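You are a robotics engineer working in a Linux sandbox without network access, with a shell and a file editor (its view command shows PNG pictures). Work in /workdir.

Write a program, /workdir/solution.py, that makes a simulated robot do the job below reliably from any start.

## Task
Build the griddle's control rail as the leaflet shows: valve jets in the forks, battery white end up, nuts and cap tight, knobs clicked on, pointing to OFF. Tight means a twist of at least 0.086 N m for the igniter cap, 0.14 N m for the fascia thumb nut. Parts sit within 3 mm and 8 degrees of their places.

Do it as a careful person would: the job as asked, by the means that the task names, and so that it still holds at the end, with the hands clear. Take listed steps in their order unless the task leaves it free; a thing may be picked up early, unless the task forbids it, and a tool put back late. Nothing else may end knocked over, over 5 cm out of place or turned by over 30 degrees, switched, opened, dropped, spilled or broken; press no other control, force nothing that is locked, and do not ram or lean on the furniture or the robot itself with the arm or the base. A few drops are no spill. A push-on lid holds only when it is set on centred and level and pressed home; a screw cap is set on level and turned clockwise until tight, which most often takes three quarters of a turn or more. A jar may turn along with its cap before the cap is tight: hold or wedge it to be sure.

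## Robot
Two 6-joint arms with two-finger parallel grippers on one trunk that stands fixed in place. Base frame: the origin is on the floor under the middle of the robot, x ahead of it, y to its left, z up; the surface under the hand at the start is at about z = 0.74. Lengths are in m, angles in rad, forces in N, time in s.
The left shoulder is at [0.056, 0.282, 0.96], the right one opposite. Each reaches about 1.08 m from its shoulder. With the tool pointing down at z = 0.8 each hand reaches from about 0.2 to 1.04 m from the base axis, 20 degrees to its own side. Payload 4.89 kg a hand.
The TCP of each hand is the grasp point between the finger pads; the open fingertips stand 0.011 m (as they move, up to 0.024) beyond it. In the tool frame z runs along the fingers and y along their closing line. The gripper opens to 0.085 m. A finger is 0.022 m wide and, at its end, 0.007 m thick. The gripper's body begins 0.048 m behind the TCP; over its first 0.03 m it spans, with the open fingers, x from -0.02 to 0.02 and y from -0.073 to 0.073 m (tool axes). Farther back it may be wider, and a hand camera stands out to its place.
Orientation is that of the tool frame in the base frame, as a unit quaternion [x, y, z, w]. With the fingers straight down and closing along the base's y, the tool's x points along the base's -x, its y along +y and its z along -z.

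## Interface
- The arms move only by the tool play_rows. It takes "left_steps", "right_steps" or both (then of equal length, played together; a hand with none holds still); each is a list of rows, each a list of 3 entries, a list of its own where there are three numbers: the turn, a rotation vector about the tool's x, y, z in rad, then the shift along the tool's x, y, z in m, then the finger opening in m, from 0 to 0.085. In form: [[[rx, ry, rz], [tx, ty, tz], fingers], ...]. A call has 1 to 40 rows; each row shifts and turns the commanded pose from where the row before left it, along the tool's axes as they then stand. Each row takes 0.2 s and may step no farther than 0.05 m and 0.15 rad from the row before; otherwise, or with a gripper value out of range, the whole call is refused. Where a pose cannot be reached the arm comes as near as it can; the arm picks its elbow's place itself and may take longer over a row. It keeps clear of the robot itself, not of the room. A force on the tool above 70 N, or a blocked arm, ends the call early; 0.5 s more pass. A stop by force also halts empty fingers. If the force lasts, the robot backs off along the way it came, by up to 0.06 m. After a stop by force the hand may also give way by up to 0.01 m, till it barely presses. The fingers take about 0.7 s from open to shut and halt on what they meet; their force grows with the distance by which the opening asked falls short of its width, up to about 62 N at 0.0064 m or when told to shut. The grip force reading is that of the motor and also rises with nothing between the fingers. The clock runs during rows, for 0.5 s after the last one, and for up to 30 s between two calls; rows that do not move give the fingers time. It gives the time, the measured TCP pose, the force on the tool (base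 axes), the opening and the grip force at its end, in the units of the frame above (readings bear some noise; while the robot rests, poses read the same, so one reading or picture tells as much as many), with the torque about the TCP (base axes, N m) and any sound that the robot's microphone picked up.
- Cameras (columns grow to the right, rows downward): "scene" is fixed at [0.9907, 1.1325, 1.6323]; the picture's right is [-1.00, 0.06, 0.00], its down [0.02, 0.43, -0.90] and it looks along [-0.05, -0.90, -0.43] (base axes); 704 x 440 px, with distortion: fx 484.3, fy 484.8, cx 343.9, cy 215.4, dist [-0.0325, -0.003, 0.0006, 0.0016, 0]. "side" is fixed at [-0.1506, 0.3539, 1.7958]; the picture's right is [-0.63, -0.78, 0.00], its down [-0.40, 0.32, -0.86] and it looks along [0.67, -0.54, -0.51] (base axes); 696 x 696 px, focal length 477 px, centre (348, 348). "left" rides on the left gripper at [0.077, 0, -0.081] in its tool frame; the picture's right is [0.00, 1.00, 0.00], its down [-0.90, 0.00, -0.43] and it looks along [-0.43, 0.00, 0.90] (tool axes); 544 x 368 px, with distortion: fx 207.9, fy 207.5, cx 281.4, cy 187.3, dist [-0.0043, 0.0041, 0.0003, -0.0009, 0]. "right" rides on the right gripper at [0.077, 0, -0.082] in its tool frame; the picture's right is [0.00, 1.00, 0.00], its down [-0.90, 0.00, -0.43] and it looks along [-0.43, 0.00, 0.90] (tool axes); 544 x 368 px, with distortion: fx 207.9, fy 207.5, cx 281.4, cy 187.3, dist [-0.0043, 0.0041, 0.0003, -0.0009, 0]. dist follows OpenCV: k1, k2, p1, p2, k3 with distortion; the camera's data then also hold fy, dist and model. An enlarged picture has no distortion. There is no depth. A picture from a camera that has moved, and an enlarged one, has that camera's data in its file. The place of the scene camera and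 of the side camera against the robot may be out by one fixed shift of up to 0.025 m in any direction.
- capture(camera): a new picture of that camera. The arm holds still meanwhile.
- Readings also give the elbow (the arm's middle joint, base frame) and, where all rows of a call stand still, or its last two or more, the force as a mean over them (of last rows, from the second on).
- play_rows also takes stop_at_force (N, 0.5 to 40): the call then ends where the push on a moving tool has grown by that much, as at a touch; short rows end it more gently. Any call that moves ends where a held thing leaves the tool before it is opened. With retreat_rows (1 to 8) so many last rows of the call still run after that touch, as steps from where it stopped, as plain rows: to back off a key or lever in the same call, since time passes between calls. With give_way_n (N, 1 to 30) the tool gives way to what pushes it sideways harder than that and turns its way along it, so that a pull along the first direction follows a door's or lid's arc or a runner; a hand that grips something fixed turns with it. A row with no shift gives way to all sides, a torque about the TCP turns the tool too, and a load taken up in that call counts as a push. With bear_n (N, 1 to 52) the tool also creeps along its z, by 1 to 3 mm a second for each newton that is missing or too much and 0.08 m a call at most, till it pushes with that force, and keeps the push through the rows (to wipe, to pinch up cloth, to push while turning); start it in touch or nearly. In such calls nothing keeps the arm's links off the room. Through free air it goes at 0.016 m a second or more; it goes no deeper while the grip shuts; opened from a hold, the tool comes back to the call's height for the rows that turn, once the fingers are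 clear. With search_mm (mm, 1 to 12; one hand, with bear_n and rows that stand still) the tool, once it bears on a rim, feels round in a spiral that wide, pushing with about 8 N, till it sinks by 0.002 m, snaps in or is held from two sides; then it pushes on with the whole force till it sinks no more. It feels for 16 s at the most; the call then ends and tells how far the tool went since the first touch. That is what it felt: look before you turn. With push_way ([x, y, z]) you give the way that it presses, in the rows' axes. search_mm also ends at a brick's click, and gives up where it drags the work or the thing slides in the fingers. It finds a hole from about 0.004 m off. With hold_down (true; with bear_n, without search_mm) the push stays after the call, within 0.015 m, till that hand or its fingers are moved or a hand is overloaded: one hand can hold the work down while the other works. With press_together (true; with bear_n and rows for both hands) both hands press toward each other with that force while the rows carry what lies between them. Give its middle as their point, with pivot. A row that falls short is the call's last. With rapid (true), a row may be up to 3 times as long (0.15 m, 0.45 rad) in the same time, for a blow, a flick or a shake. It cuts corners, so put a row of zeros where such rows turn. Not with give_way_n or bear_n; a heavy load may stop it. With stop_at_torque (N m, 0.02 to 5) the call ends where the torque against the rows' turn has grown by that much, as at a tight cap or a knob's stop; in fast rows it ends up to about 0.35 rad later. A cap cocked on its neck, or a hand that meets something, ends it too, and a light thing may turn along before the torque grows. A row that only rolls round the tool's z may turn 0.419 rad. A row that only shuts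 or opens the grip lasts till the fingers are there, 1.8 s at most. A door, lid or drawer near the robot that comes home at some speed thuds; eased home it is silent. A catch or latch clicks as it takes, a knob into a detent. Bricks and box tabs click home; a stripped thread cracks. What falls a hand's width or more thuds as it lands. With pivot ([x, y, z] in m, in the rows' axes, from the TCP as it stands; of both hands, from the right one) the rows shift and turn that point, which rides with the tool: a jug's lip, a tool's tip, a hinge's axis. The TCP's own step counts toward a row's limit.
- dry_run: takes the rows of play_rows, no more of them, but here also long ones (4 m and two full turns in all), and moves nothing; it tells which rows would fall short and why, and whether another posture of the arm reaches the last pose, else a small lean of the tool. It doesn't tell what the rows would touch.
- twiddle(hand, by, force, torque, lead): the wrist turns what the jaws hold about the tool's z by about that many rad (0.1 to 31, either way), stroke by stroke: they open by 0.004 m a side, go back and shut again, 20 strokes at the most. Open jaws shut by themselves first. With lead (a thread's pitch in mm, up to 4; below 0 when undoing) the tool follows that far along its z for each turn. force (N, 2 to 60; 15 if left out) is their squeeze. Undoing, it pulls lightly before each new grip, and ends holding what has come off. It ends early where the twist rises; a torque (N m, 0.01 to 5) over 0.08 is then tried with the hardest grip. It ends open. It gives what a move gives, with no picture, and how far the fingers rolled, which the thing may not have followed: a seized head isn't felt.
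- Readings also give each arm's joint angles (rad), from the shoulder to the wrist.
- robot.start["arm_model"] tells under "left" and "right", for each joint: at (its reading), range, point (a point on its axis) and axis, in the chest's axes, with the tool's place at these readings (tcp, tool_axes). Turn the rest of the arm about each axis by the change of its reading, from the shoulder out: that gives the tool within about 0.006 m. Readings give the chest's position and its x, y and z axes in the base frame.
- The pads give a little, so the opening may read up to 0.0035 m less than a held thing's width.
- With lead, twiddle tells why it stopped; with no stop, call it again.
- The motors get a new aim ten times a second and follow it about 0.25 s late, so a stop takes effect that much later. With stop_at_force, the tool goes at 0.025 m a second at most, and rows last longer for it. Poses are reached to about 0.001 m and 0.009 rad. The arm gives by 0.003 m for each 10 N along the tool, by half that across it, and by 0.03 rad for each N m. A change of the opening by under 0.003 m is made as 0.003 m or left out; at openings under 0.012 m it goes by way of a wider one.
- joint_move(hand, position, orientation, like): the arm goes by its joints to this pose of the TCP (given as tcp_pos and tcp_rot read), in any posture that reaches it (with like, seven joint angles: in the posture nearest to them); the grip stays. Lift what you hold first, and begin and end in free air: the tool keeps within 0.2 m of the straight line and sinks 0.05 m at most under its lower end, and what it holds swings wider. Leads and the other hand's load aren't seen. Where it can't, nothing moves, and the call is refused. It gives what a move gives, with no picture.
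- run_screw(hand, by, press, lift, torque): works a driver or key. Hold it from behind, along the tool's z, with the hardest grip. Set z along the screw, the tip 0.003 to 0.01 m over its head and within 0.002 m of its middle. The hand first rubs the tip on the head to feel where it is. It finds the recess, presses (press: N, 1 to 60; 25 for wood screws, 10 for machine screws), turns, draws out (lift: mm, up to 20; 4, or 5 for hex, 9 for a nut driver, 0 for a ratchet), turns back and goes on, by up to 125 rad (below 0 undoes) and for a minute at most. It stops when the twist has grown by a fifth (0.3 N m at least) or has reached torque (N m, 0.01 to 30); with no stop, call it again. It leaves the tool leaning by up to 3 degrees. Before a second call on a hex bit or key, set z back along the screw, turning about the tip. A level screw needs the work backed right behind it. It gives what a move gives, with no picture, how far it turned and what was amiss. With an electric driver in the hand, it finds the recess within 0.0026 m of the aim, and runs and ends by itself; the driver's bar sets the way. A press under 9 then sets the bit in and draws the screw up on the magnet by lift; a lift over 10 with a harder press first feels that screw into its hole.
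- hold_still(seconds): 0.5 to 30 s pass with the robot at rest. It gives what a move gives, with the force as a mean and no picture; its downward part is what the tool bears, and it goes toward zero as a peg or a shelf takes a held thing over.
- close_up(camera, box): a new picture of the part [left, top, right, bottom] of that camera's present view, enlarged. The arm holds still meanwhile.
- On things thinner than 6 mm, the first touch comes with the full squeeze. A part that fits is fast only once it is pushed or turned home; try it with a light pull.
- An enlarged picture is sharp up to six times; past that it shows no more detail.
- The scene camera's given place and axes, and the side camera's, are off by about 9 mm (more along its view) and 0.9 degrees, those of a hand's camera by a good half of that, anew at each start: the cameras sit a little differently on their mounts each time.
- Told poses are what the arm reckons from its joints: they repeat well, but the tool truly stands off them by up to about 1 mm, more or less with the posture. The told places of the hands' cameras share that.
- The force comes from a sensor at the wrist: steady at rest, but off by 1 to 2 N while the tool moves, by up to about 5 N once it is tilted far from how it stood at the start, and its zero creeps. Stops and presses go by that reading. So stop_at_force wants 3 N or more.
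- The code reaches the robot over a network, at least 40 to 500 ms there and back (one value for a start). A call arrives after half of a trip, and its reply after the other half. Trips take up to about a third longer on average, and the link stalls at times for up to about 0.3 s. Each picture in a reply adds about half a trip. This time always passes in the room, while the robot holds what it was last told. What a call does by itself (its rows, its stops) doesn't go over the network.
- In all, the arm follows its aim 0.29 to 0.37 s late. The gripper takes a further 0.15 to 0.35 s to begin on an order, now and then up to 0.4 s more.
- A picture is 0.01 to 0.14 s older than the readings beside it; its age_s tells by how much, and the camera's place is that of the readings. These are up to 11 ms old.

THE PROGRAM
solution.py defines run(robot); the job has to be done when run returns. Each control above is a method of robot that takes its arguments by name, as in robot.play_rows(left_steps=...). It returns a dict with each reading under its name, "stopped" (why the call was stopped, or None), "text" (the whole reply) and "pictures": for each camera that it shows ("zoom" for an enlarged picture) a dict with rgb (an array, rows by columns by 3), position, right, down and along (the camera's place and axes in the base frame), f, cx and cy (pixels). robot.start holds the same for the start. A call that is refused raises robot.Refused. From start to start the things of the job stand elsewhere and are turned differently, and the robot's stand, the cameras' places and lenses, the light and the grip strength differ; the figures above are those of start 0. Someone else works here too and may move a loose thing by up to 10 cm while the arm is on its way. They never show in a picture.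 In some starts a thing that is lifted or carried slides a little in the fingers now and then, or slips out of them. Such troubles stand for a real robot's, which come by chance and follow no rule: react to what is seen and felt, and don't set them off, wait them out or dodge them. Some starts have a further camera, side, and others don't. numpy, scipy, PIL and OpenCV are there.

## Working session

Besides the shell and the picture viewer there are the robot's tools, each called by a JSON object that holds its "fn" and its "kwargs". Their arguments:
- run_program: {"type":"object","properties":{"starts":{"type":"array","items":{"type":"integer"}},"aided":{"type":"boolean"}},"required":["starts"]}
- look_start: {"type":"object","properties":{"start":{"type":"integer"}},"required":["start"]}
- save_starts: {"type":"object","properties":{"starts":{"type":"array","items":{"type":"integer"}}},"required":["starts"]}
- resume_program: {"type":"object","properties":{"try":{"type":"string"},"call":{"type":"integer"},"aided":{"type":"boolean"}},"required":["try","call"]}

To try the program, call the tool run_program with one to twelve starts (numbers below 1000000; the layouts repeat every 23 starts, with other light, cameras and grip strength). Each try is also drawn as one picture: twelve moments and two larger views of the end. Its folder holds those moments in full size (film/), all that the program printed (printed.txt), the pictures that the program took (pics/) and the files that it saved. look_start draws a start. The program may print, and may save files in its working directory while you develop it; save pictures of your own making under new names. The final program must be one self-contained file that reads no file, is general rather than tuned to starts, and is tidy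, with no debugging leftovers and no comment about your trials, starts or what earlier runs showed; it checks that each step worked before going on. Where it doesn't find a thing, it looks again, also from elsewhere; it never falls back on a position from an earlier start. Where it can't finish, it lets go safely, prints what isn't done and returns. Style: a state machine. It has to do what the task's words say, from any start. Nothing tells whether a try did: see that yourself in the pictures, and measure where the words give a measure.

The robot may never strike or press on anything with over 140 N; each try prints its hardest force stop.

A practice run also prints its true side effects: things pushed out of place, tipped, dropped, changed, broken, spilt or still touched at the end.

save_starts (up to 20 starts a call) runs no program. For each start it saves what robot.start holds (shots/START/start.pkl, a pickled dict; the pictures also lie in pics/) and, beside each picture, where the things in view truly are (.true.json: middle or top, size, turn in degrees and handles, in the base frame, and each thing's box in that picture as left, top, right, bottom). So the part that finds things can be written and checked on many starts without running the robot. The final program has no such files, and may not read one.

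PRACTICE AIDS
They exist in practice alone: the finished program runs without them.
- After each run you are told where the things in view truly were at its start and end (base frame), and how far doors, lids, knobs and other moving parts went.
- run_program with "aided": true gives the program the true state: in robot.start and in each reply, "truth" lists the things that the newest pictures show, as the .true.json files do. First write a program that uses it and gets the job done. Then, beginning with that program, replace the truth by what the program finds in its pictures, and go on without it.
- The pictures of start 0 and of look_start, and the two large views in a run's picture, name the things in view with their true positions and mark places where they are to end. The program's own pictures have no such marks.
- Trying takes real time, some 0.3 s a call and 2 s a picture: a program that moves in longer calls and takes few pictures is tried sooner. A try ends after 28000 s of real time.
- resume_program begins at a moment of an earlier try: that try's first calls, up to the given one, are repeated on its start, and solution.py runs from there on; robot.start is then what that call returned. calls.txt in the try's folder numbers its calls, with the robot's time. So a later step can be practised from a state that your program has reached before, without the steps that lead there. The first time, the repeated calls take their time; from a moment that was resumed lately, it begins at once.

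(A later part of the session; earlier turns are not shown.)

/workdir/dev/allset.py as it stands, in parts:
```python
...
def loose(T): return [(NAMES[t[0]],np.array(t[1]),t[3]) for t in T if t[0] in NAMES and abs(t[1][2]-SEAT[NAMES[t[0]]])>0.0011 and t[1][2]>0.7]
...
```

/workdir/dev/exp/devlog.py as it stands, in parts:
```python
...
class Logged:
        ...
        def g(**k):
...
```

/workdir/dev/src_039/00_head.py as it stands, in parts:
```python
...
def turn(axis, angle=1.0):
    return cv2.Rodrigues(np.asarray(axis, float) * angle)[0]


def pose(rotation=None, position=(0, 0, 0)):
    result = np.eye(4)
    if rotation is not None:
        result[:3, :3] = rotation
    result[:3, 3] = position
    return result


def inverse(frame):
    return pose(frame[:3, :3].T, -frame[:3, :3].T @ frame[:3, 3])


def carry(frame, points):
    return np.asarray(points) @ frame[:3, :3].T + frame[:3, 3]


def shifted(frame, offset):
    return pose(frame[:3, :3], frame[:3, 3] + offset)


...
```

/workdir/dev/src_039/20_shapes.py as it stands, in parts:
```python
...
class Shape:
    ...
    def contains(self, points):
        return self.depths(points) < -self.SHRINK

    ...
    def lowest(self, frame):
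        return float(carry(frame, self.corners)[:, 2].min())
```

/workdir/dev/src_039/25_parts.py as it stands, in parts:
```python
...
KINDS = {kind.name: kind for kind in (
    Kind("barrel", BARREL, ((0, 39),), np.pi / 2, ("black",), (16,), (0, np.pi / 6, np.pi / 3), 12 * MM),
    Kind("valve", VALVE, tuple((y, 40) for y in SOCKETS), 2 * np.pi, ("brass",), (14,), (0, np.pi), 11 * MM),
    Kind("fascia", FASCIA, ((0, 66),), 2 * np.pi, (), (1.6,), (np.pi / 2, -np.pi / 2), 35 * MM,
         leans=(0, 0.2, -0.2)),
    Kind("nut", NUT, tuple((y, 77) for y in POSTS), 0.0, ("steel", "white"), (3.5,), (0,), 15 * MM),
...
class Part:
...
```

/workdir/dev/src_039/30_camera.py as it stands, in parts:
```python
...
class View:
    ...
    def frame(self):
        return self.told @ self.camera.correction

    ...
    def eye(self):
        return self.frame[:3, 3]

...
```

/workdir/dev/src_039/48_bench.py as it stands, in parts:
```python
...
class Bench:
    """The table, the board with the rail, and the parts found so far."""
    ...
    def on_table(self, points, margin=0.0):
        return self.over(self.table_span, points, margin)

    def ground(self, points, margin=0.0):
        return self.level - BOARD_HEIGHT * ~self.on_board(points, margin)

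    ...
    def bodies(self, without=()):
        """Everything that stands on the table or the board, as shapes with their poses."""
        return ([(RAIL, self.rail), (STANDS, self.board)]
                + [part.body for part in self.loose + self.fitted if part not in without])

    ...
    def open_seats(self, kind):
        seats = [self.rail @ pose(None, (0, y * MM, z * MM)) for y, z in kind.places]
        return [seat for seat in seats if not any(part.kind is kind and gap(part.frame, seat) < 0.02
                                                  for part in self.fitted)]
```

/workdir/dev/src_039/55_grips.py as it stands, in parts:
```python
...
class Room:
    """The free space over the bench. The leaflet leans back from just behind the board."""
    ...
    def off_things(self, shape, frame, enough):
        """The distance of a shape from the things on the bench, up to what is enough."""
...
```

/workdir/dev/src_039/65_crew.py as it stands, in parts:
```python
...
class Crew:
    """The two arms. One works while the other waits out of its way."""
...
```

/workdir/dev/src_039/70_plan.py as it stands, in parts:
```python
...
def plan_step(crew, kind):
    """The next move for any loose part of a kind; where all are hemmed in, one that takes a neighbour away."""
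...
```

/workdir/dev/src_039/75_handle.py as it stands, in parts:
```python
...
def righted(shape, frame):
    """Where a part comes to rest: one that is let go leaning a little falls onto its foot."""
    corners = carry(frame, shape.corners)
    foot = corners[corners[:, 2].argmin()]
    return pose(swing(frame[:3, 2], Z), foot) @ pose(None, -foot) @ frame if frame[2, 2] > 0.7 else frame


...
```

{"fn": "run_program", "kwargs": {"starts": [161,162,164,165,167,169,171,175,177,178,180,183], "aided": true}}

```text
start 161: the program ran to its end; ended at 1399 s after 461 calls; force stops 0; side effects: none; picture: runs/039_start161/film.png
truly, at the start (base frame, m): gas valve middle [0.934, 0.297, 0.783], turned -42.0 degrees; gas valve middle [0.751, 0.214, 0.783], turned 58.0 degrees; gas valve middle [0.658, 0.285, 0.783], turned 84.0 degrees; gas valve middle [0.839, 0.268, 0.783], turned 95.0 degrees; igniter barrel middle [0.699, 0.148, 0.778], turned -30.0 degrees; igniter battery middle [0.636, 0.017, 0.765], turned -115.0 degrees; control fascia middle [0.925, -0.065, 0.757], turned -90.0 degrees; burner knob middle [0.744, -0.505, 0.753], turned 88.0 degrees; burner knob middle [0.67, -0.471, 0.765], turned 120.0 degrees; burner knob middle [0.894, -0.357, 0.765], turned -160.0 degrees; burner knob middle [0.772, -0.454, 0.765], turned -91.0 degrees; igniter cap middle [0.608, -0.164, 0.754], turned -98.0 degrees; fascia thumb nut middle [0.631, -0.22, 0.747], turned 64.0 degrees; fascia thumb nut middle [0.67, -0.247, 0.759], turned -84.0 degrees; gas rail middle [0.795, -0.052, 0.798], turned -90.0 degrees
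truly, at the end (base frame, m): gas valve middle [0.811, -0.145, 0.823], turned -90.0 degrees; gas valve middle [0.81, 0.08, 0.823], turned -90.0 degrees; gas valve middle [0.81, 0.015, 0.823], turned -90.0 degrees; gas valve middle [0.81, -0.21, 0.823], turned -89.0 degrees; igniter barrel middle [0.795, -0.065, 0.818], turned -92.0 degrees; igniter battery middle [0.795, -0.065, 0.829], turned -126.0 degrees; control fascia middle [0.796, -0.065, 0.824], turned -90.0 degrees; burner knob middle [0.796, -0.145, 0.846], turned -89.0 degrees; burner knob middle [0.795, 0.08, 0.846], turned -91.0 degrees; burner knob middle [0.796, 0.015, 0.846], turned -90.0 degrees; burner knob middle [0.796, -0.21, 0.846], turned -90.0 degrees; igniter cap middle [0.795, -0.065, 0.848], turned -126.0 degrees; fascia thumb nut middle [0.795, -0.26, 0.837], turned 51.0 degrees; fascia thumb nut middle [0.795, 0.13, 0.837], turned -90.0 degrees
truly, parts that move: white spares box lid flap turns from 90 (shut) to 0 (open) degrees: 0 at the start, 0 to 0 on the way, 0 at the end
The control rail is built.

start 162: the program ran to its end; ended at 1291 s after 467 calls; force stops 0; side effects: none; picture: runs/039_start162/film.png
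truly, at the start (base frame, m): gas valve middle [0.713, 0.313, 0.783], turned 74.0 degrees; gas valve middle [0.97, 0.321, 0.783], turned -27.0 degrees; gas valve middle [0.731, 0.172, 0.783], turned 88.0 degrees; gas valve middle [0.915, 0.395, 0.783], turned -11.0 degrees; igniter barrel middle [0.804, 0.339, 0.778], turned -104.0 degrees; igniter battery middle [0.657, -0.087, 0.765], turned 153.0 degrees; control fascia middle [0.975, -0.015, 0.757], turned -90.0 degrees; burner knob middle [0.669, -0.297, 0.753], turned -26.0 degrees; burner knob middle [0.781, -0.301, 0.765], turned 13.0 degrees; burner knob middle [0.934, -0.371, 0.765], turned 159.0 degrees; burner knob middle [0.84, -0.405, 0.765], turned -80.0 degrees; igniter cap middle [0.709, -0.062, 0.766], turned -108.0 degrees; fascia thumb nut middle [0.657, -0.028, 0.747], turned 150.0 degrees; fascia thumb nut middle [0.74, -0.2, 0.759], turned -90.0 degrees
truly, at the end (base frame, m): gas valve middle [0.86, 0.065, 0.823], turned -90.0 degrees; gas valve middle [0.86, -0.095, 0.823], turned -90.0 degrees; gas valve middle [0.86, -0.16, 0.823], turned -90.0 degrees; gas valve middle [0.859, 0.13, 0.823], turned -90.0 degrees; igniter barrel middle [0.845, -0.015, 0.818], turned 178.0 degrees; igniter battery middle [0.845, -0.015, 0.829], turned 160.0 degrees; control fascia middle [0.844, -0.015, 0.824], turned -90.0 degrees; burner knob middle [0.845, -0.095, 0.846], turned -90.0 degrees; burner knob middle [0.845, 0.13, 0.846], turned -90.0 degrees; burner knob middle [0.845, 0.065, 0.846], turned -90.0 degrees; burner knob middle [0.845, -0.16, 0.846], turned -90.0 degrees; igniter cap middle [0.845, -0.015, 0.848], turned -147.0 degrees; fascia thumb nut middle [0.845, 0.18, 0.837], turned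 148.0 degrees; fascia thumb nut middle [0.845, -0.21, 0.837], turned -116.0 degrees
The control rail is built.

start 164: the program ran to its end; ended at 2073 s after 733 calls; force stops 0; side effects: none; picture: runs/039_start164/film.png
truly, at the start (base frame, m): gas valve middle [0.663, 0.076, 0.783], turned 102.0 degrees; gas valve middle [0.927, 0.276, 0.783], turned 121.0 degrees; gas valve middle [0.658, 0.382, 0.783], turned 136.0 degrees; gas valve middle [0.813, 0.291, 0.767], turned 68.0 degrees; igniter barrel middle [0.655, 0.305, 0.778], turned -13.0 degrees; igniter battery middle [0.617, -0.027, 0.765], turned -152.0 degrees; control fascia middle [0.925, -0.015, 0.757], turned -90.0 degrees; burner knob middle [0.606, -0.292, 0.753], turned -108.0 degrees; burner knob middle [0.774, -0.468, 0.753], turned 156.0 degrees; burner knob middle [0.869, -0.33, 0.765], turned 99.0 degrees; burner knob middle [0.755, -0.292, 0.765], turned 135.0 degrees; igniter cap middle [0.599, -0.113, 0.754], turned 24.0 degrees; fascia thumb nut middle [0.636, 0.018, 0.75], turned -92.0 degrees; fascia thumb nut middle [0.657, -0.195, 0.759], turned 117.0 degrees; gas rail middle [0.795, -0.002, 0.798], turned -90.0 degrees
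truly, at the end (base frame, m): gas valve middle [0.81, 0.129, 0.823], turned -90.0 degrees; gas valve middle [0.81, 0.064, 0.823], turned -90.0 degrees; gas valve middle [0.811, -0.096, 0.823], turned -90.0 degrees; gas valve middle [0.811, -0.161, 0.823], turned -91.0 degrees; igniter barrel middle [0.796, -0.016, 0.818], turned -2.0 degrees; igniter battery middle [0.795, -0.015, 0.829], turned 131.0 degrees; control fascia middle [0.795, -0.015, 0.824], turned -90.0 degrees; burner knob middle [0.796, 0.129, 0.846], turned -90.0 degrees; burner knob middle [0.796, -0.096, 0.846], turned -90.0 degrees; burner knob middle [0.796, 0.064, 0.846], turned -91.0 degrees; burner knob middle [0.796, -0.161, 0.846], turned -91.0 degrees; igniter cap middle [0.796, -0.016, 0.848], turned -106.0 degrees; fascia thumb nut middle [0.796, -0.211, 0.837], turned 19.0 degrees; fascia thumb nut middle [0.795, 0.179, 0.837], turned 139.0 degrees
line_up: the valve slipped from the fingers
pick: the fingers met something on the way to the valve
line_up: the fascia slipped from the fingers
pick: the fingers did not close well on the nut
pick: the fingers met something on the way to the nut
set_down: the nut slipped from the fingers
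pick: the cap is not where it was
The control rail is built.

start 165: the program ran to its end; ended at 1444 s after 524 calls; force stops 0; side effects: none; picture: runs/039_start165/film.png
truly, at the start (base frame, m): gas valve middle [0.823, 0.279, 0.783], turned -121.0 degrees; gas valve middle [0.912, 0.191, 0.783], turned 61.0 degrees; gas valve middle [0.67, 0.132, 0.783], turned 60.0 degrees; gas valve middle [0.763, 0.304, 0.783], turned -21.0 degrees; igniter barrel middle [0.735, 0.208, 0.778], turned 127.0 degrees; igniter battery middle [0.61, -0.146, 0.765], turned 130.0 degrees; control fascia middle [0.961, -0.076, 0.752], turned 92.0 degrees; burner knob middle [0.731, -0.557, 0.753], turned -93.0 degrees; burner knob middle [0.626, -0.457, 0.753], turned -29.0 degrees; burner knob middle [0.879, -0.45, 0.765], turned 141.0 degrees; burner knob middle [0.924, -0.38, 0.765], turned 175.0 degrees; igniter cap middle [0.617, -0.276, 0.754], turned 151.0 degrees; fascia thumb nut middle [0.624, -0.233, 0.747], turned 177.0 degrees; fascia thumb nut middle [0.69, -0.3, 0.759], turned -90.0 degrees; gas rail middle [0.795, -0.102, 0.798], turned -90.0 degrees; griddle board middle [0.81, -0.115, 0.753], turned -90.0 degrees
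truly, at the end (base frame, m): gas valve middle [0.81, 0.03, 0.823], turned -90.0 degrees; gas valve middle [0.81, -0.035, 0.823], turned -89.0 degrees; gas valve middle [0.81, -0.26, 0.823], turned -90.0 degrees; gas valve middle [0.81, -0.194, 0.823], turned -89.0 degrees; igniter barrel middle [0.795, -0.115, 0.818], turned 88.0 degrees; igniter battery middle [0.795, -0.115, 0.829], turned 113.0 degrees; control fascia middle [0.795, -0.115, 0.824], turned -90.0 degrees; burner knob middle [0.795, -0.195, 0.846], turned -90.0 degrees; burner knob middle [0.796, 0.03, 0.846], turned -90.0 degrees; burner knob middle [0.796, -0.035, 0.846], turned -90.0 degrees; burner knob middle [0.795, -0.26, 0.846], turned -90.0 degrees; igniter cap middle [0.795, -0.115, 0.848], turned 123.0 degrees; fascia thumb nut middle [0.796, 0.08, 0.837], turned 175.0 degrees; fascia thumb nut middle [0.795, -0.31, 0.837], turned -114.0 degrees
line_up: the knob slipped from the fingers
pick: the fingers did not close well on the knob
The control rail is built.

start 167: the program ran to its end; ended at 1252 s after 443 calls; force stops 0; side effects: none; picture: runs/039_start167/film.png
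truly, at the start (base frame, m): gas valve middle [0.868, 0.283, 0.783], turned -90.0 degrees; gas valve middle [0.645, 0.246, 0.783], turned 50.0 degrees; gas valve middle [0.739, 0.199, 0.783], turned 155.0 degrees; gas valve middle [0.942, 0.195, 0.783], turned 124.0 degrees; igniter barrel middle [0.686, 0.096, 0.778], turned -124.0 degrees; igniter battery middle [0.705, -0.135, 0.777], turned -97.0 degrees; control fascia middle [0.96, -0.139, 0.752], turned 90.0 degrees; burner knob middle [0.844, -0.529, 0.765], turned 13.0 degrees; burner knob middle [0.723, -0.388, 0.765], turned -2.0 degrees; burner knob middle [0.835, -0.391, 0.765], turned 92.0 degrees; burner knob middle [0.937, -0.407, 0.765], turned 131.0 degrees; igniter cap middle [0.624, -0.141, 0.754], turned 146.0 degrees; fascia thumb nut middle [0.653, -0.073, 0.759], turned -34.0 degrees; fascia thumb nut middle [0.69, -0.3, 0.759], turned -90.0 degrees; gas rail middle [0.795, -0.102, 0.798], turned -90.0 degrees; griddle board middle [0.81, -0.115, 0.753], turned -90.0 degrees
truly, at the end (base frame, m): gas valve middle [0.81, -0.036, 0.823], turned -91.0 degrees; gas valve middle [0.81, -0.261, 0.823], turned -89.0 degrees; gas valve middle [0.81, 0.029, 0.823], turned -90.0 degrees; gas valve middle [0.81, -0.196, 0.823], turned -91.0 degrees; igniter barrel middle [0.795, -0.116, 0.818], turned 178.0 degrees; igniter battery middle [0.795, -0.115, 0.829], turned -104.0 degrees; control fascia middle [0.796, -0.116, 0.824], turned -90.0 degrees; burner knob middle [0.796, -0.196, 0.846], turned -91.0 degrees; burner knob middle [0.796, -0.261, 0.846], turned -90.0 degrees; burner knob middle [0.796, -0.036, 0.846], turned -91.0 degrees; burner knob middle [0.796, 0.029, 0.846], turned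 -91.0 degrees; igniter cap middle [0.795, -0.116, 0.848], turned 106.0 degrees; fascia thumb nut middle [0.795, -0.311, 0.837], turned -64.0 degrees; fascia thumb nut middle [0.795, 0.079, 0.837], turned -75.0 degrees
The control rail is built.

start 169: the program ran to its end; ended at 1341 s after 469 calls; force stops 0; side effects: none; picture: runs/039_start169/film.png
truly, at the start (base frame, m): gas valve middle [0.687, 0.22, 0.783], turned 64.0 degrees; gas valve middle [0.686, 0.152, 0.783], turned 178.0 degrees; gas valve middle [0.901, 0.172, 0.783], turned 99.0 degrees; gas valve middle [0.751, 0.234, 0.783], turned 8.0 degrees; igniter barrel middle [0.693, 0.097, 0.778], turned -3.0 degrees; igniter battery middle [0.87, -0.096, 0.777], turned 68.0 degrees; control fascia middle [0.925, -0.165, 0.757], turned -90.0 degrees; burner knob middle [0.839, -0.58, 0.765], turned 43.0 degrees; burner knob middle [0.705, -0.582, 0.765], turned 11.0 degrees; burner knob middle [0.766, -0.43, 0.765], turned -174.0 degrees; burner knob middle [0.934, -0.448, 0.765], turned -56.0 degrees; igniter cap middle [0.59, -0.308, 0.754], turned -155.0 degrees; fascia thumb nut middle [0.608, -0.234, 0.747], turned 20.0 degrees; fascia thumb nut middle [0.712, -0.344, 0.759], turned 130.0 degrees; gas rail middle [0.795, -0.152, 0.798], turned -90.0 degrees
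truly, at the end (base frame, m): gas valve middle [0.81, -0.245, 0.823], turned -91.0 degrees; gas valve middle [0.81, -0.309, 0.823], turned -89.0 degrees; gas valve middle [0.81, -0.085, 0.823], turned -90.0 degrees; gas valve middle [0.81, -0.019, 0.823], turned -89.0 degrees; igniter barrel middle [0.795, -0.165, 0.818], turned -92.0 degrees; igniter battery middle [0.796, -0.165, 0.829], turned 71.0 degrees; control fascia middle [0.795, -0.164, 0.824], turned -90.0 degrees; burner knob middle [0.796, -0.31, 0.846], turned -91.0 degrees; burner knob middle [0.796, -0.02, 0.846], turned -90.0 degrees; burner knob middle [0.796, -0.245, 0.846], turned -90.0 degrees; burner knob middle [0.795, -0.085, 0.846], turned -90.0 degrees; igniter cap middle [0.795, -0.165, 0.848], turned 59.0 degrees; fascia thumb nut middle [0.795, 0.03, 0.837], turned 14.0 degrees; fascia thumb nut middle [0.795, -0.36, 0.837], turned 106.0 degrees
The control rail is built.

start 171: the program ran to its end; ended at 1141 s after 420 calls; force stops 0; side effects: none; picture: runs/039_start171/film.png
truly, at the start (base frame, m): gas valve middle [0.674, -0.062, 0.783], turned -90.0 degrees; gas valve middle [0.739, 0.167, 0.783], turned 79.0 degrees; gas valve middle [0.66, 0.128, 0.783], turned 140.0 degrees; gas valve middle [0.907, 0.226, 0.783], turned -154.0 degrees; igniter barrel middle [0.796, 0.249, 0.778], turned -138.0 degrees; igniter battery middle [0.607, -0.235, 0.765], turned 130.0 degrees; control fascia middle [0.925, -0.165, 0.757], turned -90.0 degrees; burner knob middle [0.747, -0.594, 0.76], turned 8.0 degrees; burner knob middle [0.719, -0.42, 0.765], turned -74.0 degrees; burner knob middle [0.751, -0.497, 0.765], turned -82.0 degrees; burner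 knob middle [0.881, -0.453, 0.765], turned 21.0 degrees; igniter cap middle [0.695, -0.287, 0.766], turned -44.0 degrees; fascia thumb nut middle [0.617, -0.187, 0.747], turned -154.0 degrees; fascia thumb nut middle [0.69, -0.35, 0.759], turned -90.0 degrees; gas rail middle [0.795, -0.152, 0.798], turned -90.0 degrees; griddle board middle [0.81, -0.165, 0.753], turned -90.0 degrees
truly, at the end (base frame, m): gas valve middle [0.809, -0.02, 0.823], turned -90.0 degrees; gas valve middle [0.809, -0.245, 0.823], turned -90.0 degrees; gas valve middle [0.809, -0.31, 0.823], turned -90.0 degrees; gas valve middle [0.809, -0.085, 0.823], turned -90.0 degrees; igniter barrel middle [0.794, -0.165, 0.818], turned 178.0 degrees; igniter battery middle [0.794, -0.165, 0.829], turned 140.0 degrees; control fascia middle [0.793, -0.165, 0.824], turned -90.0 degrees; burner knob middle [0.794, -0.31, 0.846], turned -90.0 degrees; burner knob middle [0.795, -0.02, 0.846], turned -91.0 degrees; burner knob middle [0.794, -0.245, 0.846], turned -91.0 degrees; burner knob middle [0.795, -0.085, 0.846], turned -89.0 degrees; igniter cap middle [0.794, -0.165, 0.848], turned -65.0 degrees; fascia thumb nut middle [0.795, 0.03, 0.837], turned 162.0 degrees; fascia thumb nut middle [0.794, -0.36, 0.837], turned -115.0 degrees
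The control rail is built.

start 175: the program ran to its end; ended at 1580 s after 582 calls; force stops 0; side effects: none; picture: runs/039_start175/film.png
truly, at the start (base frame, m): gas valve middle [0.927, 0.351, 0.783], turned -158.0 degrees; gas valve middle [0.81, 0.441, 0.783], turned 138.0 degrees; gas valve middle [0.862, 0.36, 0.783], turned 115.0 degrees; gas valve middle [0.691, 0.252, 0.783], turned -37.0 degrees; igniter barrel middle [0.655, 0.416, 0.778], turned 35.0 degrees; igniter battery middle [0.612, 0.005, 0.765], turned -6.0 degrees; control fascia middle [0.929, 0.013, 0.757], turned 84.0 degrees; burner knob middle [0.749, -0.42, 0.755], turned -158.0 degrees; burner knob middle [0.665, -0.254, 0.765], turned -20.0 degrees; burner knob middle [0.896, -0.357, 0.765], turned 98.0 degrees; burner knob middle [0.941, -0.244, 0.765], turned 46.0 degrees; igniter cap middle [0.626, -0.038, 0.754], turned -90.0 degrees; fascia thumb nut middle [0.637, 0.024, 0.751], turned -90.0 degrees; fascia thumb nut middle [0.69, -0.15, 0.759], turned -90.0 degrees; gas rail middle [0.795, 0.048, 0.798], turned -90.0 degrees
truly, at the end (base frame, m): gas valve middle [0.811, 0.179, 0.823], turned -91.0 degrees; gas valve middle [0.811, 0.114, 0.823], turned -90.0 degrees; gas valve middle [0.811, -0.046, 0.823], turned -91.0 degrees; gas valve middle [0.811, -0.111, 0.823], turned -90.0 degrees; igniter barrel middle [0.796, 0.034, 0.818], turned -2.0 degrees; igniter battery middle [0.796, 0.035, 0.829], turned -3.0 degrees; control fascia middle [0.797, 0.034, 0.824], turned -90.0 degrees; burner knob middle [0.796, 0.114, 0.846], turned -91.0 degrees; burner knob middle [0.796, 0.179, 0.846], turned -90.0 degrees; burner knob middle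 [0.797, -0.111, 0.846], turned -91.0 degrees; burner knob middle [0.797, -0.046, 0.846], turned -91.0 degrees; igniter cap middle [0.796, 0.034, 0.848], turned 0.0 degrees; fascia thumb nut middle [0.796, -0.161, 0.837], turned -170.0 degrees; fascia thumb nut middle [0.796, 0.229, 0.837], turned -78.0 degrees
pick: the fascia slipped from the fingers
set_down: the nut slipped from the fingers
The control rail is built.

start 177: the program ran to its end; ended at 1350 s after 490 calls; force stops 0; side effects: none; picture: runs/039_start177/film.png
truly, at the start (base frame, m): gas valve middle [0.808, 0.333, 0.783], turned -78.0 degrees; gas valve middle [0.671, 0.258, 0.763], turned 20.0 degrees; gas valve middle [0.706, 0.158, 0.783], turned -56.0 degrees; gas valve middle [0.934, 0.241, 0.783], turned 121.0 degrees; igniter barrel middle [0.669, 0.078, 0.778], turned -94.0 degrees; igniter battery middle [0.627, -0.003, 0.765], turned -26.0 degrees; control fascia middle [0.923, -0.187, 0.757], turned -98.0 degrees; burner knob middle [0.72, -0.312, 0.765], turned 76.0 degrees; burner knob middle [0.654, -0.415, 0.765], turned 63.0 degrees; burner knob middle [0.782, -0.348, 0.765], turned 1.0 degrees; burner knob middle [0.81, -0.42, 0.765], turned -90.0 degrees; igniter cap middle [0.588, -0.126, 0.754], turned 73.0 degrees; fascia thumb nut middle [0.698, -0.104, 0.759], turned -113.0 degrees; fascia thumb nut middle [0.69, -0.25, 0.759], turned -90.0 degrees; gas rail middle [0.795, -0.052, 0.798], turned -90.0 degrees; griddle board middle [0.81, -0.065, 0.753], turned -90.0 degrees
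truly, at the end (base frame, m): gas valve middle [0.81, 0.015, 0.823], turned -90.0 degrees; gas valve middle [0.81, -0.145, 0.823], turned -89.0 degrees; gas valve middle [0.81, -0.21, 0.823], turned -90.0 degrees; gas valve middle [0.81, 0.08, 0.823], turned -91.0 degrees; igniter barrel middle [0.795, -0.065, 0.818], turned -92.0 degrees; igniter battery middle [0.795, -0.064, 0.829], turned -33.0 degrees; control fascia middle [0.795, -0.065, 0.824], turned -90.0 degrees; burner knob middle [0.796, -0.145, 0.846], turned -90.0 degrees; burner knob middle [0.795, 0.08, 0.846], turned -90.0 degrees; burner knob middle [0.795, -0.21, 0.846], turned -90.0 degrees; burner knob middle [0.795, 0.015, 0.846], turned -90.0 degrees; igniter cap middle [0.795, -0.065, 0.848], turned -135.0 degrees; fascia thumb nut middle [0.795, 0.13, 0.837], turned -123.0 degrees; fascia thumb nut middle [0.795, -0.26, 0.837], turned -113.0 degrees
pick: the knob is not where it was
The control rail is built.

start 178: the program ran to its end; ended at 1230 s after 461 calls; force stops 0; side effects: none; picture: runs/039_start178/film.png
truly, at the start (base frame, m): gas valve middle [0.759, 0.16, 0.783], turned 86.0 degrees; gas valve middle [0.901, 0.269, 0.783], turned 28.0 degrees; gas valve middle [0.678, 0.137, 0.783], turned 157.0 degrees; gas valve middle [0.703, 0.246, 0.783], turned 5.0 degrees; igniter barrel middle [0.882, 0.212, 0.778], turned -179.0 degrees; igniter battery middle [0.682, -0.105, 0.777], turned -73.0 degrees; control fascia middle [0.925, -0.115, 0.757], turned -90.0 degrees; burner knob middle [0.772, -0.556, 0.753], turned -131.0 degrees; burner knob middle [0.693, -0.572, 0.755], turned -156.0 degrees; burner knob middle [0.936, -0.373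, 0.765], turned -63.0 degrees; burner knob middle [0.913, -0.454, 0.765], turned -118.0 degrees; igniter cap middle [0.616, -0.178, 0.755], turned 86.0 degrees; fascia thumb nut middle [0.7, -0.143, 0.759], turned 83.0 degrees; fascia thumb nut middle [0.667, -0.304, 0.759], turned 37.0 degrees; gas rail middle [0.795, -0.102, 0.798], turned -90.0 degrees; griddle board middle [0.81, -0.115, 0.753], turned -90.0 degrees
truly, at the end (base frame, m): gas valve middle [0.811, 0.03, 0.823], turned -90.0 degrees; gas valve middle [0.811, -0.035, 0.823], turned -90.0 degrees; gas valve middle [0.81, -0.26, 0.823], turned -90.0 degrees; gas valve middle [0.811, -0.195, 0.823], turned -90.0 degrees; igniter barrel middle [0.795, -0.115, 0.818], turned 178.0 degrees; igniter battery middle [0.796, -0.115, 0.829], turned -65.0 degrees; control fascia middle [0.795, -0.116, 0.824], turned -90.0 degrees; burner knob middle [0.796, -0.035, 0.846], turned -90.0 degrees; burner knob middle [0.796, -0.26, 0.846], turned -90.0 degrees; burner knob middle [0.796, 0.03, 0.846], turned -90.0 degrees; burner knob middle [0.796, -0.195, 0.846], turned -89.0 degrees; igniter cap middle [0.795, -0.115, 0.848], turned -109.0 degrees; fascia thumb nut middle [0.796, 0.08, 0.837], turned 114.0 degrees; fascia thumb nut middle [0.795, -0.31, 0.837], turned 23.0 degrees
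The control rail is built.

start 180: the program ran to its end; ended at 1434 s after 514 calls; force stops 0; side effects: none; picture: runs/039_start180/film.png
truly, at the start (base frame, m): gas valve middle [0.852, 0.228, 0.783], turned -83.0 degrees; gas valve middle [0.774, 0.173, 0.783], turned 35.0 degrees; gas valve middle [0.738, 0.001, 0.783], turned 164.0 degrees; gas valve middle [0.972, 0.226, 0.783], turned -66.0 degrees; igniter barrel middle [0.74, 0.094, 0.778], turned 166.0 degrees; igniter battery middle [0.687, -0.227, 0.765], turned 156.0 degrees; control fascia middle [1.011, -0.244, 0.752], turned -91.0 degrees; burner knob middle [0.886, -0.614, 0.753], turned 16.0 degrees; burner knob middle [0.756, -0.449, 0.765], turned 159.0 degrees; burner knob middle [0.958, -0.548, 0.765], turned 33.0 degrees; burner knob middle [0.82, -0.484, 0.765], turned -122.0 degrees; igniter cap middle [0.739, -0.284, 0.766], turned 91.0 degrees; fascia thumb nut middle [0.671, -0.155, 0.747], turned 162.0 degrees; fascia thumb nut middle [0.74, -0.35, 0.759], turned -90.0 degrees; gas rail middle [0.845, -0.152, 0.798], turned -90.0 degrees
truly, at the end (base frame, m): gas valve middle [0.86, -0.086, 0.823], turned -90.0 degrees; gas valve middle [0.86, -0.021, 0.823], turned -90.0 degrees; gas valve middle [0.859, -0.311, 0.823], turned -90.0 degrees; gas valve middle [0.859, -0.246, 0.823], turned -90.0 degrees; igniter barrel middle [0.845, -0.165, 0.818], turned 88.0 degrees; igniter battery middle [0.845, -0.165, 0.829], turned 166.0 degrees; control fascia middle [0.844, -0.166, 0.824], turned -90.0 degrees; burner knob middle [0.845, -0.086, 0.846], turned -90.0 degrees; burner knob middle [0.845, -0.246, 0.846], turned -89.0 degrees; burner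 knob middle [0.845, -0.311, 0.846], turned -91.0 degrees; burner knob middle [0.845, -0.021, 0.846], turned -90.0 degrees; igniter cap middle [0.845, -0.165, 0.848], turned 74.0 degrees; fascia thumb nut middle [0.844, -0.36, 0.837], turned 137.0 degrees; fascia thumb nut middle [0.845, 0.03, 0.837], turned -166.0 degrees
pick: the fingers did not close well on the nut
The control rail is built.

start 183: the program ran to its end; ended at 1500 s after 568 calls; force stops 0; side effects: none; picture: runs/039_start183/film.png
truly, at the start (base frame, m): gas valve middle [0.922, 0.302, 0.783], turned 144.0 degrees; gas valve middle [0.7, 0.36, 0.783], turned 5.0 degrees; gas valve middle [0.944, 0.401, 0.783], turned 73.0 degrees; gas valve middle [0.801, 0.27, 0.783], turned 156.0 degrees; igniter barrel middle [0.733, 0.198, 0.778], turned -69.0 degrees; igniter battery middle [0.705, -0.1, 0.777], turned -156.0 degrees; control fascia middle [0.975, -0.015, 0.757], turned -90.0 degrees; burner knob middle [0.749, -0.448, 0.759], turned -6.0 degrees; burner knob middle [0.881, -0.445, 0.76], turned 115.0 degrees; burner knob middle [0.941, -0.312, 0.765], turned -143.0 degrees; burner knob middle [0.937, -0.405, 0.765], turned 176.0 degrees; igniter cap middle [0.637, -0.021, 0.754], turned 35.0 degrees; fascia thumb nut middle [0.687, 0.04, 0.751], turned 90.0 degrees; fascia thumb nut middle [0.762, -0.216, 0.759], turned 100.0 degrees
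truly, at the end (base frame, m): gas valve middle [0.861, 0.13, 0.823], turned -90.0 degrees; gas valve middle [0.861, -0.16, 0.823], turned -89.0 degrees; gas valve middle [0.861, -0.095, 0.823], turned -90.0 degrees; gas valve middle [0.861, 0.064, 0.823], turned -90.0 degrees; igniter barrel middle [0.846, -0.015, 0.818], turned -92.0 degrees; igniter battery middle [0.846, -0.015, 0.829], turned -155.0 degrees; control fascia middle [0.846, -0.015, 0.824], turned -90.0 degrees; burner knob middle [0.846, 0.064, 0.846], turned -91.0 degrees; burner knob middle [0.846, 0.129, 0.846], turned -90.0 degrees; burner knob middle [0.846, -0.095, 0.846], turned -91.0 degrees; burner knob middle [0.846, -0.16, 0.846], turned -90.0 degrees; igniter cap middle [0.846, -0.015, 0.848], turned 117.0 degrees; fascia thumb nut middle [0.846, 0.18, 0.837], turned -107.0 degrees; fascia thumb nut middle [0.846, -0.21, 0.837], turned 73.0 degrees
pick: the barrel is not where it was
The control rail is built.
```

```bash
cd /workdir/runs; for r in 039_start164 039_start165 039_start180; do echo == $r; grep -E "SETBACK|MOVE|refound|inspect|shut" $r/log.txt | grep -B4 -A3 SETBACK | grep -v "^--" | cut -c1-170 | awk '!s[$0]++' | tail -n 62; done
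```

```text
== 039_start164
[161] shut 0.0218 0.022
[169] MOVE valve [715.5 -33.2 783.2] yaw -29.9 tilt 0.0 s 0.00 ('left', True, 0.004) [0.7953 0.1297 0.7926]
[171] refound valve [716.3 -33.3 783.3] yaw -30.6 tilt 0.0 s 0.79 [ 0.886  -0.0475  0.0764]
[175] shut 0.0218 0.022
[177] SETBACK the valve slipped from the fingers
[194] inspect [ 0.7054 -0.0537  0.7646] ['valve'] valve [717.8 -65.2 762.6] yaw -2.7 tilt 90.0 s 0.82
[194] MOVE valve [717.8 -65.2 762.6] yaw -2.7 tilt 90.0 s 0.82 ('right', False, 0.004) [ 0.708  -0.0737  0.7526]
[196] refound valve [717.9 -65.3 762.6] yaw -2.6 tilt 89.8 s 0.78 [ 0.1652 -0.1181 -0.1473]
[211] refound valve [709.1 -59.9 783.3] yaw 90.8 tilt 0.0 s 0.73 [ 1.2943 -0.823   0.0471]
[215] shut 0.0218 0.022
[230] MOVE valve [812.8 290.1 767.6] yaw 158.3 tilt 78.5 s 0.77 ('left', False, 0.0012) [ 0.724  -0.0109  0.7526]
[232] refound valve [812.4 290.1 767.6] yaw 157.6 tilt 78.9 s 0.77 [-0.3607 -0.0444 -0.0222]
[235] SETBACK the fingers met something on the way to the valve
[253] inspect [0.8296 0.2978 0.7646] ['valve'] valve [812.5 290.3 768.4] yaw 157.7 tilt 78.5 s 0.79
[253] MOVE valve [812.5 290.3 768.4] yaw 157.7 tilt 78.5 s 0.79 ('left', False, 0.004) [ 0.744  -0.0237  0.7635]
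[255] refound valve [813.  291.2 768.4] yaw 157.8 tilt 78.7 s 0.74 [0.4704 0.9549 0.0561]
[309] refound fascia [924.8 -16.5 758. ] yaw -0.4 tilt 0.0 s 0.76 [-0.4519 -0.49    0.0144]
[320] MOVE fascia [902.6 -16.9 758. ] yaw -0.2 tilt 0.0 s 0.82 ('right', True, 0.004) [ 0.7949 -0.0157  0.8186]
[329] refound fascia [903.3 -18.  757.3] yaw 0.0 tilt 0.0 s 0.89 [ 0.6965 -1.0922 -0.627 ]
[333] shut 0.058 0.0581
[335] SETBACK the fascia slipped from the fingers
[350] MOVE fascia [898.1 -19.4 758. ] yaw -0.1 tilt 0.0 s 0.81 ('right', True, 0.004) [ 0.7954 -0.0159  0.8186]
[358] refound fascia [897.3 -19.4 757.4] yaw 0.1 tilt 0.0 s 0.91 [-0.7693 -0.0571 -0.5862]
[362] shut 0.058 0.0581
[385] shut 0.0213 0.0217
[410] MOVE nut [636.7  17.7 751.7] yaw 3.7 tilt 52.1 s 0.81 ('left', False, 0.004) [ 0.6831 -0.0418  0.7538]
[412] refound nut [636.8  18.5 751.7] yaw 2.4 tilt 51.6 s 0.75 [0.0833 0.7704 0.03  ]
[416] shut 0.0213 0.0
[418] SETBACK the fingers did not close well on the nut
[435] inspect [ 0.631  -0.0023  0.7526] ['nut', 'barrel', 'cap'] nut [633.5  -1.6 746.8] yaw 139.8 tilt 0.0 s 0.87
[435] MOVE nut [633.5  -1.6 746.8] yaw 139.8 tilt 0.0 s 0.87 ('left', False, 0.0012) [ 0.6831 -0.0543  0.7526]
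[438] refound nut [634.7  -0.8 746.8] yaw 138.8 tilt 0.0 s 0.80 [1.2477 0.8338 0.0205]
[441] SETBACK the fingers met something on the way to the nut
[458] inspect [ 0.6323 -0.0027  0.7526] ['nut', 'barrel', 'cap'] nut [633.8  -1.4 745.8] yaw 101.3 tilt 1.7 s 0.87
[458] MOVE battery [616.5 -28.  765.4] yaw 105.3 tilt 0.0 s 0.89 ('right', False, 0.004) [ 0.7206 -0.0793  0.7526]
[460] refound battery [617.4 -30.4 765.4] yaw 106.4 tilt 0.0 s 0.90 [ 0.9275 -2.3468  0.0042]
[464] shut 0.0138 0.0137
[472] MOVE nut [633.8  -1.4 745.8] yaw 101.3 tilt 1.7 s 0.87 ('right', False, 0.004) [ 0.6831 -0.0543  0.7526]
[474] refound nut [633.9  -1.3 745.8] yaw 101.8 tilt 1.7 s 0.85 [ 0.1018  0.1544 -0.0059]
[478] shut 0.0213 0.022
[480] SETBACK the nut slipped from the fingers
[499] inspect [ 0.6358 -0.0141  0.7526] ['nut', 'battery'] nut [635.8 -11.9 749.7] yaw 0.8 tilt 51.1 s 0.81
[499] MOVE nut [635.8 -11.9 749.7] yaw 0.8 tilt 51.1 s 0.81 ('right', False, 0.004) [ 0.6831 -0.0668  0.7526]
[501] refound nut [635.5 -11.9 749.7] yaw 0.8 tilt 51.0 s 0.84 [-0.2244  0.0155 -0.0183]
[546] refound battery [720.4 -78.7 777.6] yaw 29.7 tilt 0.0 s 0.87 [-0.5451  0.6294  0.0106]
[550] shut 0.0138 0.0141
[560] MOVE cap [ 598.7 -114.2  753.9] yaw 70.1 tilt 180.0 s 0.84 ('right', False, 0.004) [ 0.6955 -0.0792  0.767 ]
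[562] refound cap [ 597.9 -114.2  753.8] yaw 70.1 tilt 180.0 s -0.33 [-0.835   0.0335 -0.0131]
[562] SETBACK the cap is not where it was
[580] inspect [ 0.612  -0.0292  0.7526] ['barrel', 'cap'] cap [615.1 -29.8 754. ] yaw 62.1 tilt 180.0 s 0.82
[580] MOVE cap [615.1 -29.8 754. ] yaw 62.1 tilt 180.0 s 0.82 ('right', False, 0.004) [ 0.6955 -0.0417  0.767 ]
[582] refound cap [614.7 -26.9 754.1] yaw 61.4 tilt 180.0 s 0.76 [-0.3297  2.8856  0.1235]
== 039_start165
[405] shut 0.0241 0.0239
[422] MOVE knob [ 730.9 -556.2  752.9] yaw -3.2 tilt 0.0 s 0.78 ('right', True, 0.004) [ 0.794 -0.194  0.833]
[424] refound knob [ 730.6 -556.3  752.9] yaw -3.3 tilt 0.0 s 0.77 [-0.2924 -0.0758 -0.0126]
[428] shut 0.0241 0.0239
[430] SETBACK the knob slipped from the fingers
[449] inspect [ 0.7357 -0.5066  0.764 ] ['knob'] knob [ 737.7 -499.4  765.2] yaw -3.9 tilt 0.0 s 0.79
[449] MOVE knob [ 737.7 -499.4  765.2] yaw -3.9 tilt 0.0 s 0.79 ('right', True, 0.004) [ 0.7939 -0.1943  0.833 ]
[451] refound knob [ 737.6 -499.3  765.1] yaw -3.1 tilt 0.0 s 0.79 [-0.1107  0.0726 -0.1011]
[455] shut 0.0241 0.0
[457] SETBACK the fingers did not close well on the knob
[475] inspect [ 0.8315 -0.5179  0.764 ] ['knob'] knob [ 831.6 -513.4  765.3] yaw 133.5 tilt 0.0 s 0.80
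[475] MOVE knob [ 831.6 -513.4  765.3] yaw 133.5 tilt 0.0 s 0.80 ('right', True, 0.004) [ 0.7936 -0.1941  0.833 ]
[477] refound knob [ 831.4 -513.   765.2] yaw 133.7 tilt 0.0 s 0.81 [-0.2748  0.3336 -0.1471]
== 039_start180
[296] shut 0.0213 0.0215
[304] MOVE nut [ 733.1 -152.5  760.1] yaw 30.2 tilt 0.0 s 0.00 ('left', True, 0.004) [0.845  0.0288 0.8303]
[307] refound nut [ 732.2 -153.3  760. ] yaw 30.4 tilt 0.0 s 0.77 [-0.8621 -0.8253 -0.0383]
[311] shut 0.0213 0.0
[313] SETBACK the fingers did not close well on the nut
[331] inspect [ 0.7516 -0.2114  0.7653] ['nut', 'battery'] nut [ 750.3 -212.   760.1] yaw 42.4 tilt 0.0 s 0.73
[331] MOVE nut [ 750.3 -212.   760.1] yaw 42.4 tilt 0.0 s 0.73 ('right', False, 0.004) [ 0.783  -0.0649  0.7533]
[333] refound nut [ 750.5 -212.   760.1] yaw 43.2 tilt 0.0 s 0.82 [0.2078 0.0315 0.019 ]
```

```bash
cd /workdir/dev; cat > mc.py <<'E'
"""planner Monte Carlo: the next part lands at a random place"""
from lib import *
import glob,os,sys
rng=np.random.default_rng(int(sys.argv[1])); T=float(sys.argv[2]); t0=time.time()
states=[p for p in sorted(glob.glob('/workdir/runs/03[789]*/state*.pk')) if not p.endswith('state14.pk')]
def rest_pose(kind):
    n=kind.name; u=rng.random()
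    if n=='valve': R=np.eye(3) if u<0.15 else turn(Y,-np.pi/2) if u<0.3 else turn(X,rng.choice([-1,1])*np.pi/2)
    else: R=np.eye(3) if u<0.3 else turn(Y,np.pi) if u<0.45 and n!='battery' else turn(Y,kind.lying)@turn(Z,rng.uniform(0.9,5.4) if n=='knob' else rng.integers(4)*np.pi/2)
    return turn(Z,rng.uniform(0,6.28))@R
def load(p):
    d=pickle.load(open(p,'rb')); st=pickle.load(open(os.path.dirname(p)+'/start.pk','rb'))
    class R: start=st
    crew=Crew(R); b=crew.bench=Bench.__new__(Bench); b.board,b.rail,b.table_span=d['board'],d['rail'],d['span']; b.shunned=[]
    b.loose=[Part(KINDS[n],f) for n,f in d['loose']]; b.fitted=[Part(KINDS[n],f) for n,f in d['fitted']]
    return crew,b
def solve(crew,b,kind):
    out=[]
    for _ in range(8):
        try: m=plan_step(crew,kind)
        except Setback as e: return False,out
        b.loose.remove(m.part)
        if m.final: return True,out
        b.loose.append(Part(m.part.kind,righted(m.part.kind.shape,m.target))); out.append(m.part.kind.name)
    return False,out
if __name__=='__main__':
  while time.time()-t0<T:
    p=states[rng.integers(len(states))]; crew,b=load(p)
    kind=next((k for k in KINDS.values() if b.open_seats(k)),None)
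    mine=[q for q in b.loose if q.kind is kind]
    if kind is None or kind.name=='fascia' or not mine: continue
    part=mine[rng.integers(len(mine))]; seat=b.open_seats(kind)[rng.integers(len(b.open_seats(kind)))]
    b.loose=[q for q in b.loose if q.kind is not kind]
    for _ in range(50):
        c=part.centre+rng.random()*(seat[:3,3]-part.centre)+rng.normal(0,0.035,3); R=rest_pose(kind)
        f=pose(R,c-R@kind.shape.centre); f=shifted(f,(0.75-kind.shape.lowest(f))*Z)
        pts=carry(f,kind.shape.corners); g=b.ground(pts)
        if np.ptp(g)>0 or not b.on_table(pts).all(): continue
        f=shifted(f,(g[0]-kind.shape.lowest(f))*Z)
        if Room(b).off_things(kind.shape,f,0.002)>0.0005 and not any(s.contains(carry(inverse(fr),carry(f,kind.shape.face_points[::5]))).any() for s,fr in b.bodies()): break
    else: continue
    q=Part(kind,f)
    if not kind.period: q.frame=q.frame@pose(turn(Z,np.arctan2(q.frame[2,1],q.frame[2,0])))
    b.loose.append(q); t=time.time(); frame=q.frame.copy()
    ok,out=solve(crew,b,kind)
    loc=carry(inverse(b.rail),carry(frame,kind.shape.centre))*1000
    print('ok ' if ok else 'BAD',kind.name,'cover' if b.cover else 'bare',loc[:2].round(),f'tilt {np.degrees(q.tilt):.0f} yaw {np.degrees(np.arctan2(frame[1,2],frame[0,2])):.0f} railx {b.rail[0,3]:.2f}',out,f'{time.time()-t:.0f}s',p[14:],flush=True)
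    if not ok: pickle.dump((p,kind.name,frame),open(f'/tmp/mc/bad_{sys.argv[1]}_{int(time.time())}.pk','wb'))
E
mkdir -p /tmp/mc; (OMP_NUM_THREADS=1 python3 mc.py 0 1100 > /tmp/mc0.txt 2>&1 &); (OMP_NUM_THREADS=1 python3 mc.py 1 1100 > /tmp/mc1.txt 2>&1 &); sleep 570; cat /tmp/mc?.txt | cut -c1-3 | sort | uniq -c; grep -h BAD /tmp/mc?.txt | sort
```

```text
     15 BAD
    132 ok 
BAD battery cover [ 25. -40.] tilt 90 yaw 35 railx 0.79 [] 13s 039_start169/state8.pk
BAD battery cover [-5. 47.] tilt 90 yaw -97 railx 0.80 [] 21s 037_start115/state8.pk
BAD battery cover [21. 51.] tilt 90 yaw 56 railx 0.80 [] 20s 038_start145/state8.pk
BAD knob cover [  63. -155.] tilt 111 yaw 103 railx 0.85 [] 20s 038_start137/state10.pk
BAD knob cover [-32.  -6.] tilt 0 yaw 0 railx 0.85 [] 166s 038_start137/state13.pk
BAD knob cover [-38. -94.] tilt 111 yaw -78 railx 0.80 [] 39s 038_start145/state11.pk
BAD knob cover [35. 72.] tilt 111 yaw 115 railx 0.84 [] 26s 037_start116/state11.pk
BAD nut cover [  -2. -144.] tilt 0 yaw 0 railx 0.79 [] 80s 039_start169/state6.pk
BAD nut cover [  37. -116.] tilt 90 yaw -32 railx 0.79 [] 30s 037_start121/state6.pk
BAD nut cover [ -61. -193.] tilt 180 yaw 108 railx 0.84 ['nut', 'nut', 'nut', 'nut', 'nut', 'nut', 'nut', 'nut'] 33s 037_start135/state6.pk
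BAD nut cover [ -77. -128.] tilt 180 yaw 86 railx 0.84 ['nut', 'nut', 'nut', 'nut', 'nut', 'nut', 'nut', 'nut'] 43s 037_start135/state6.pk
BAD nut cover [-18. 215.] tilt 0 yaw 0 railx 0.84 [] 53s 037_start116/state6.pk
BAD nut cover [-19. 129.] tilt 0 yaw 0 railx 0.84 [] 87s 039_start162/state6.pk
BAD nut cover [-204.  -59.] tilt 180 yaw -131 railx 0.79 ['nut', 'nut', 'nut', 'nut', 'nut', 'nut', 'nut', 'nut'] 42s 038_start150/state7.pk
BAD nut cover [-79. -82.] tilt 180 yaw -32 railx 0.80 ['nut', 'nut', 'nut', 'nut', 'nut', 'nut', 'nut', 'nut'] 40s 039_start167/state7.pk
```

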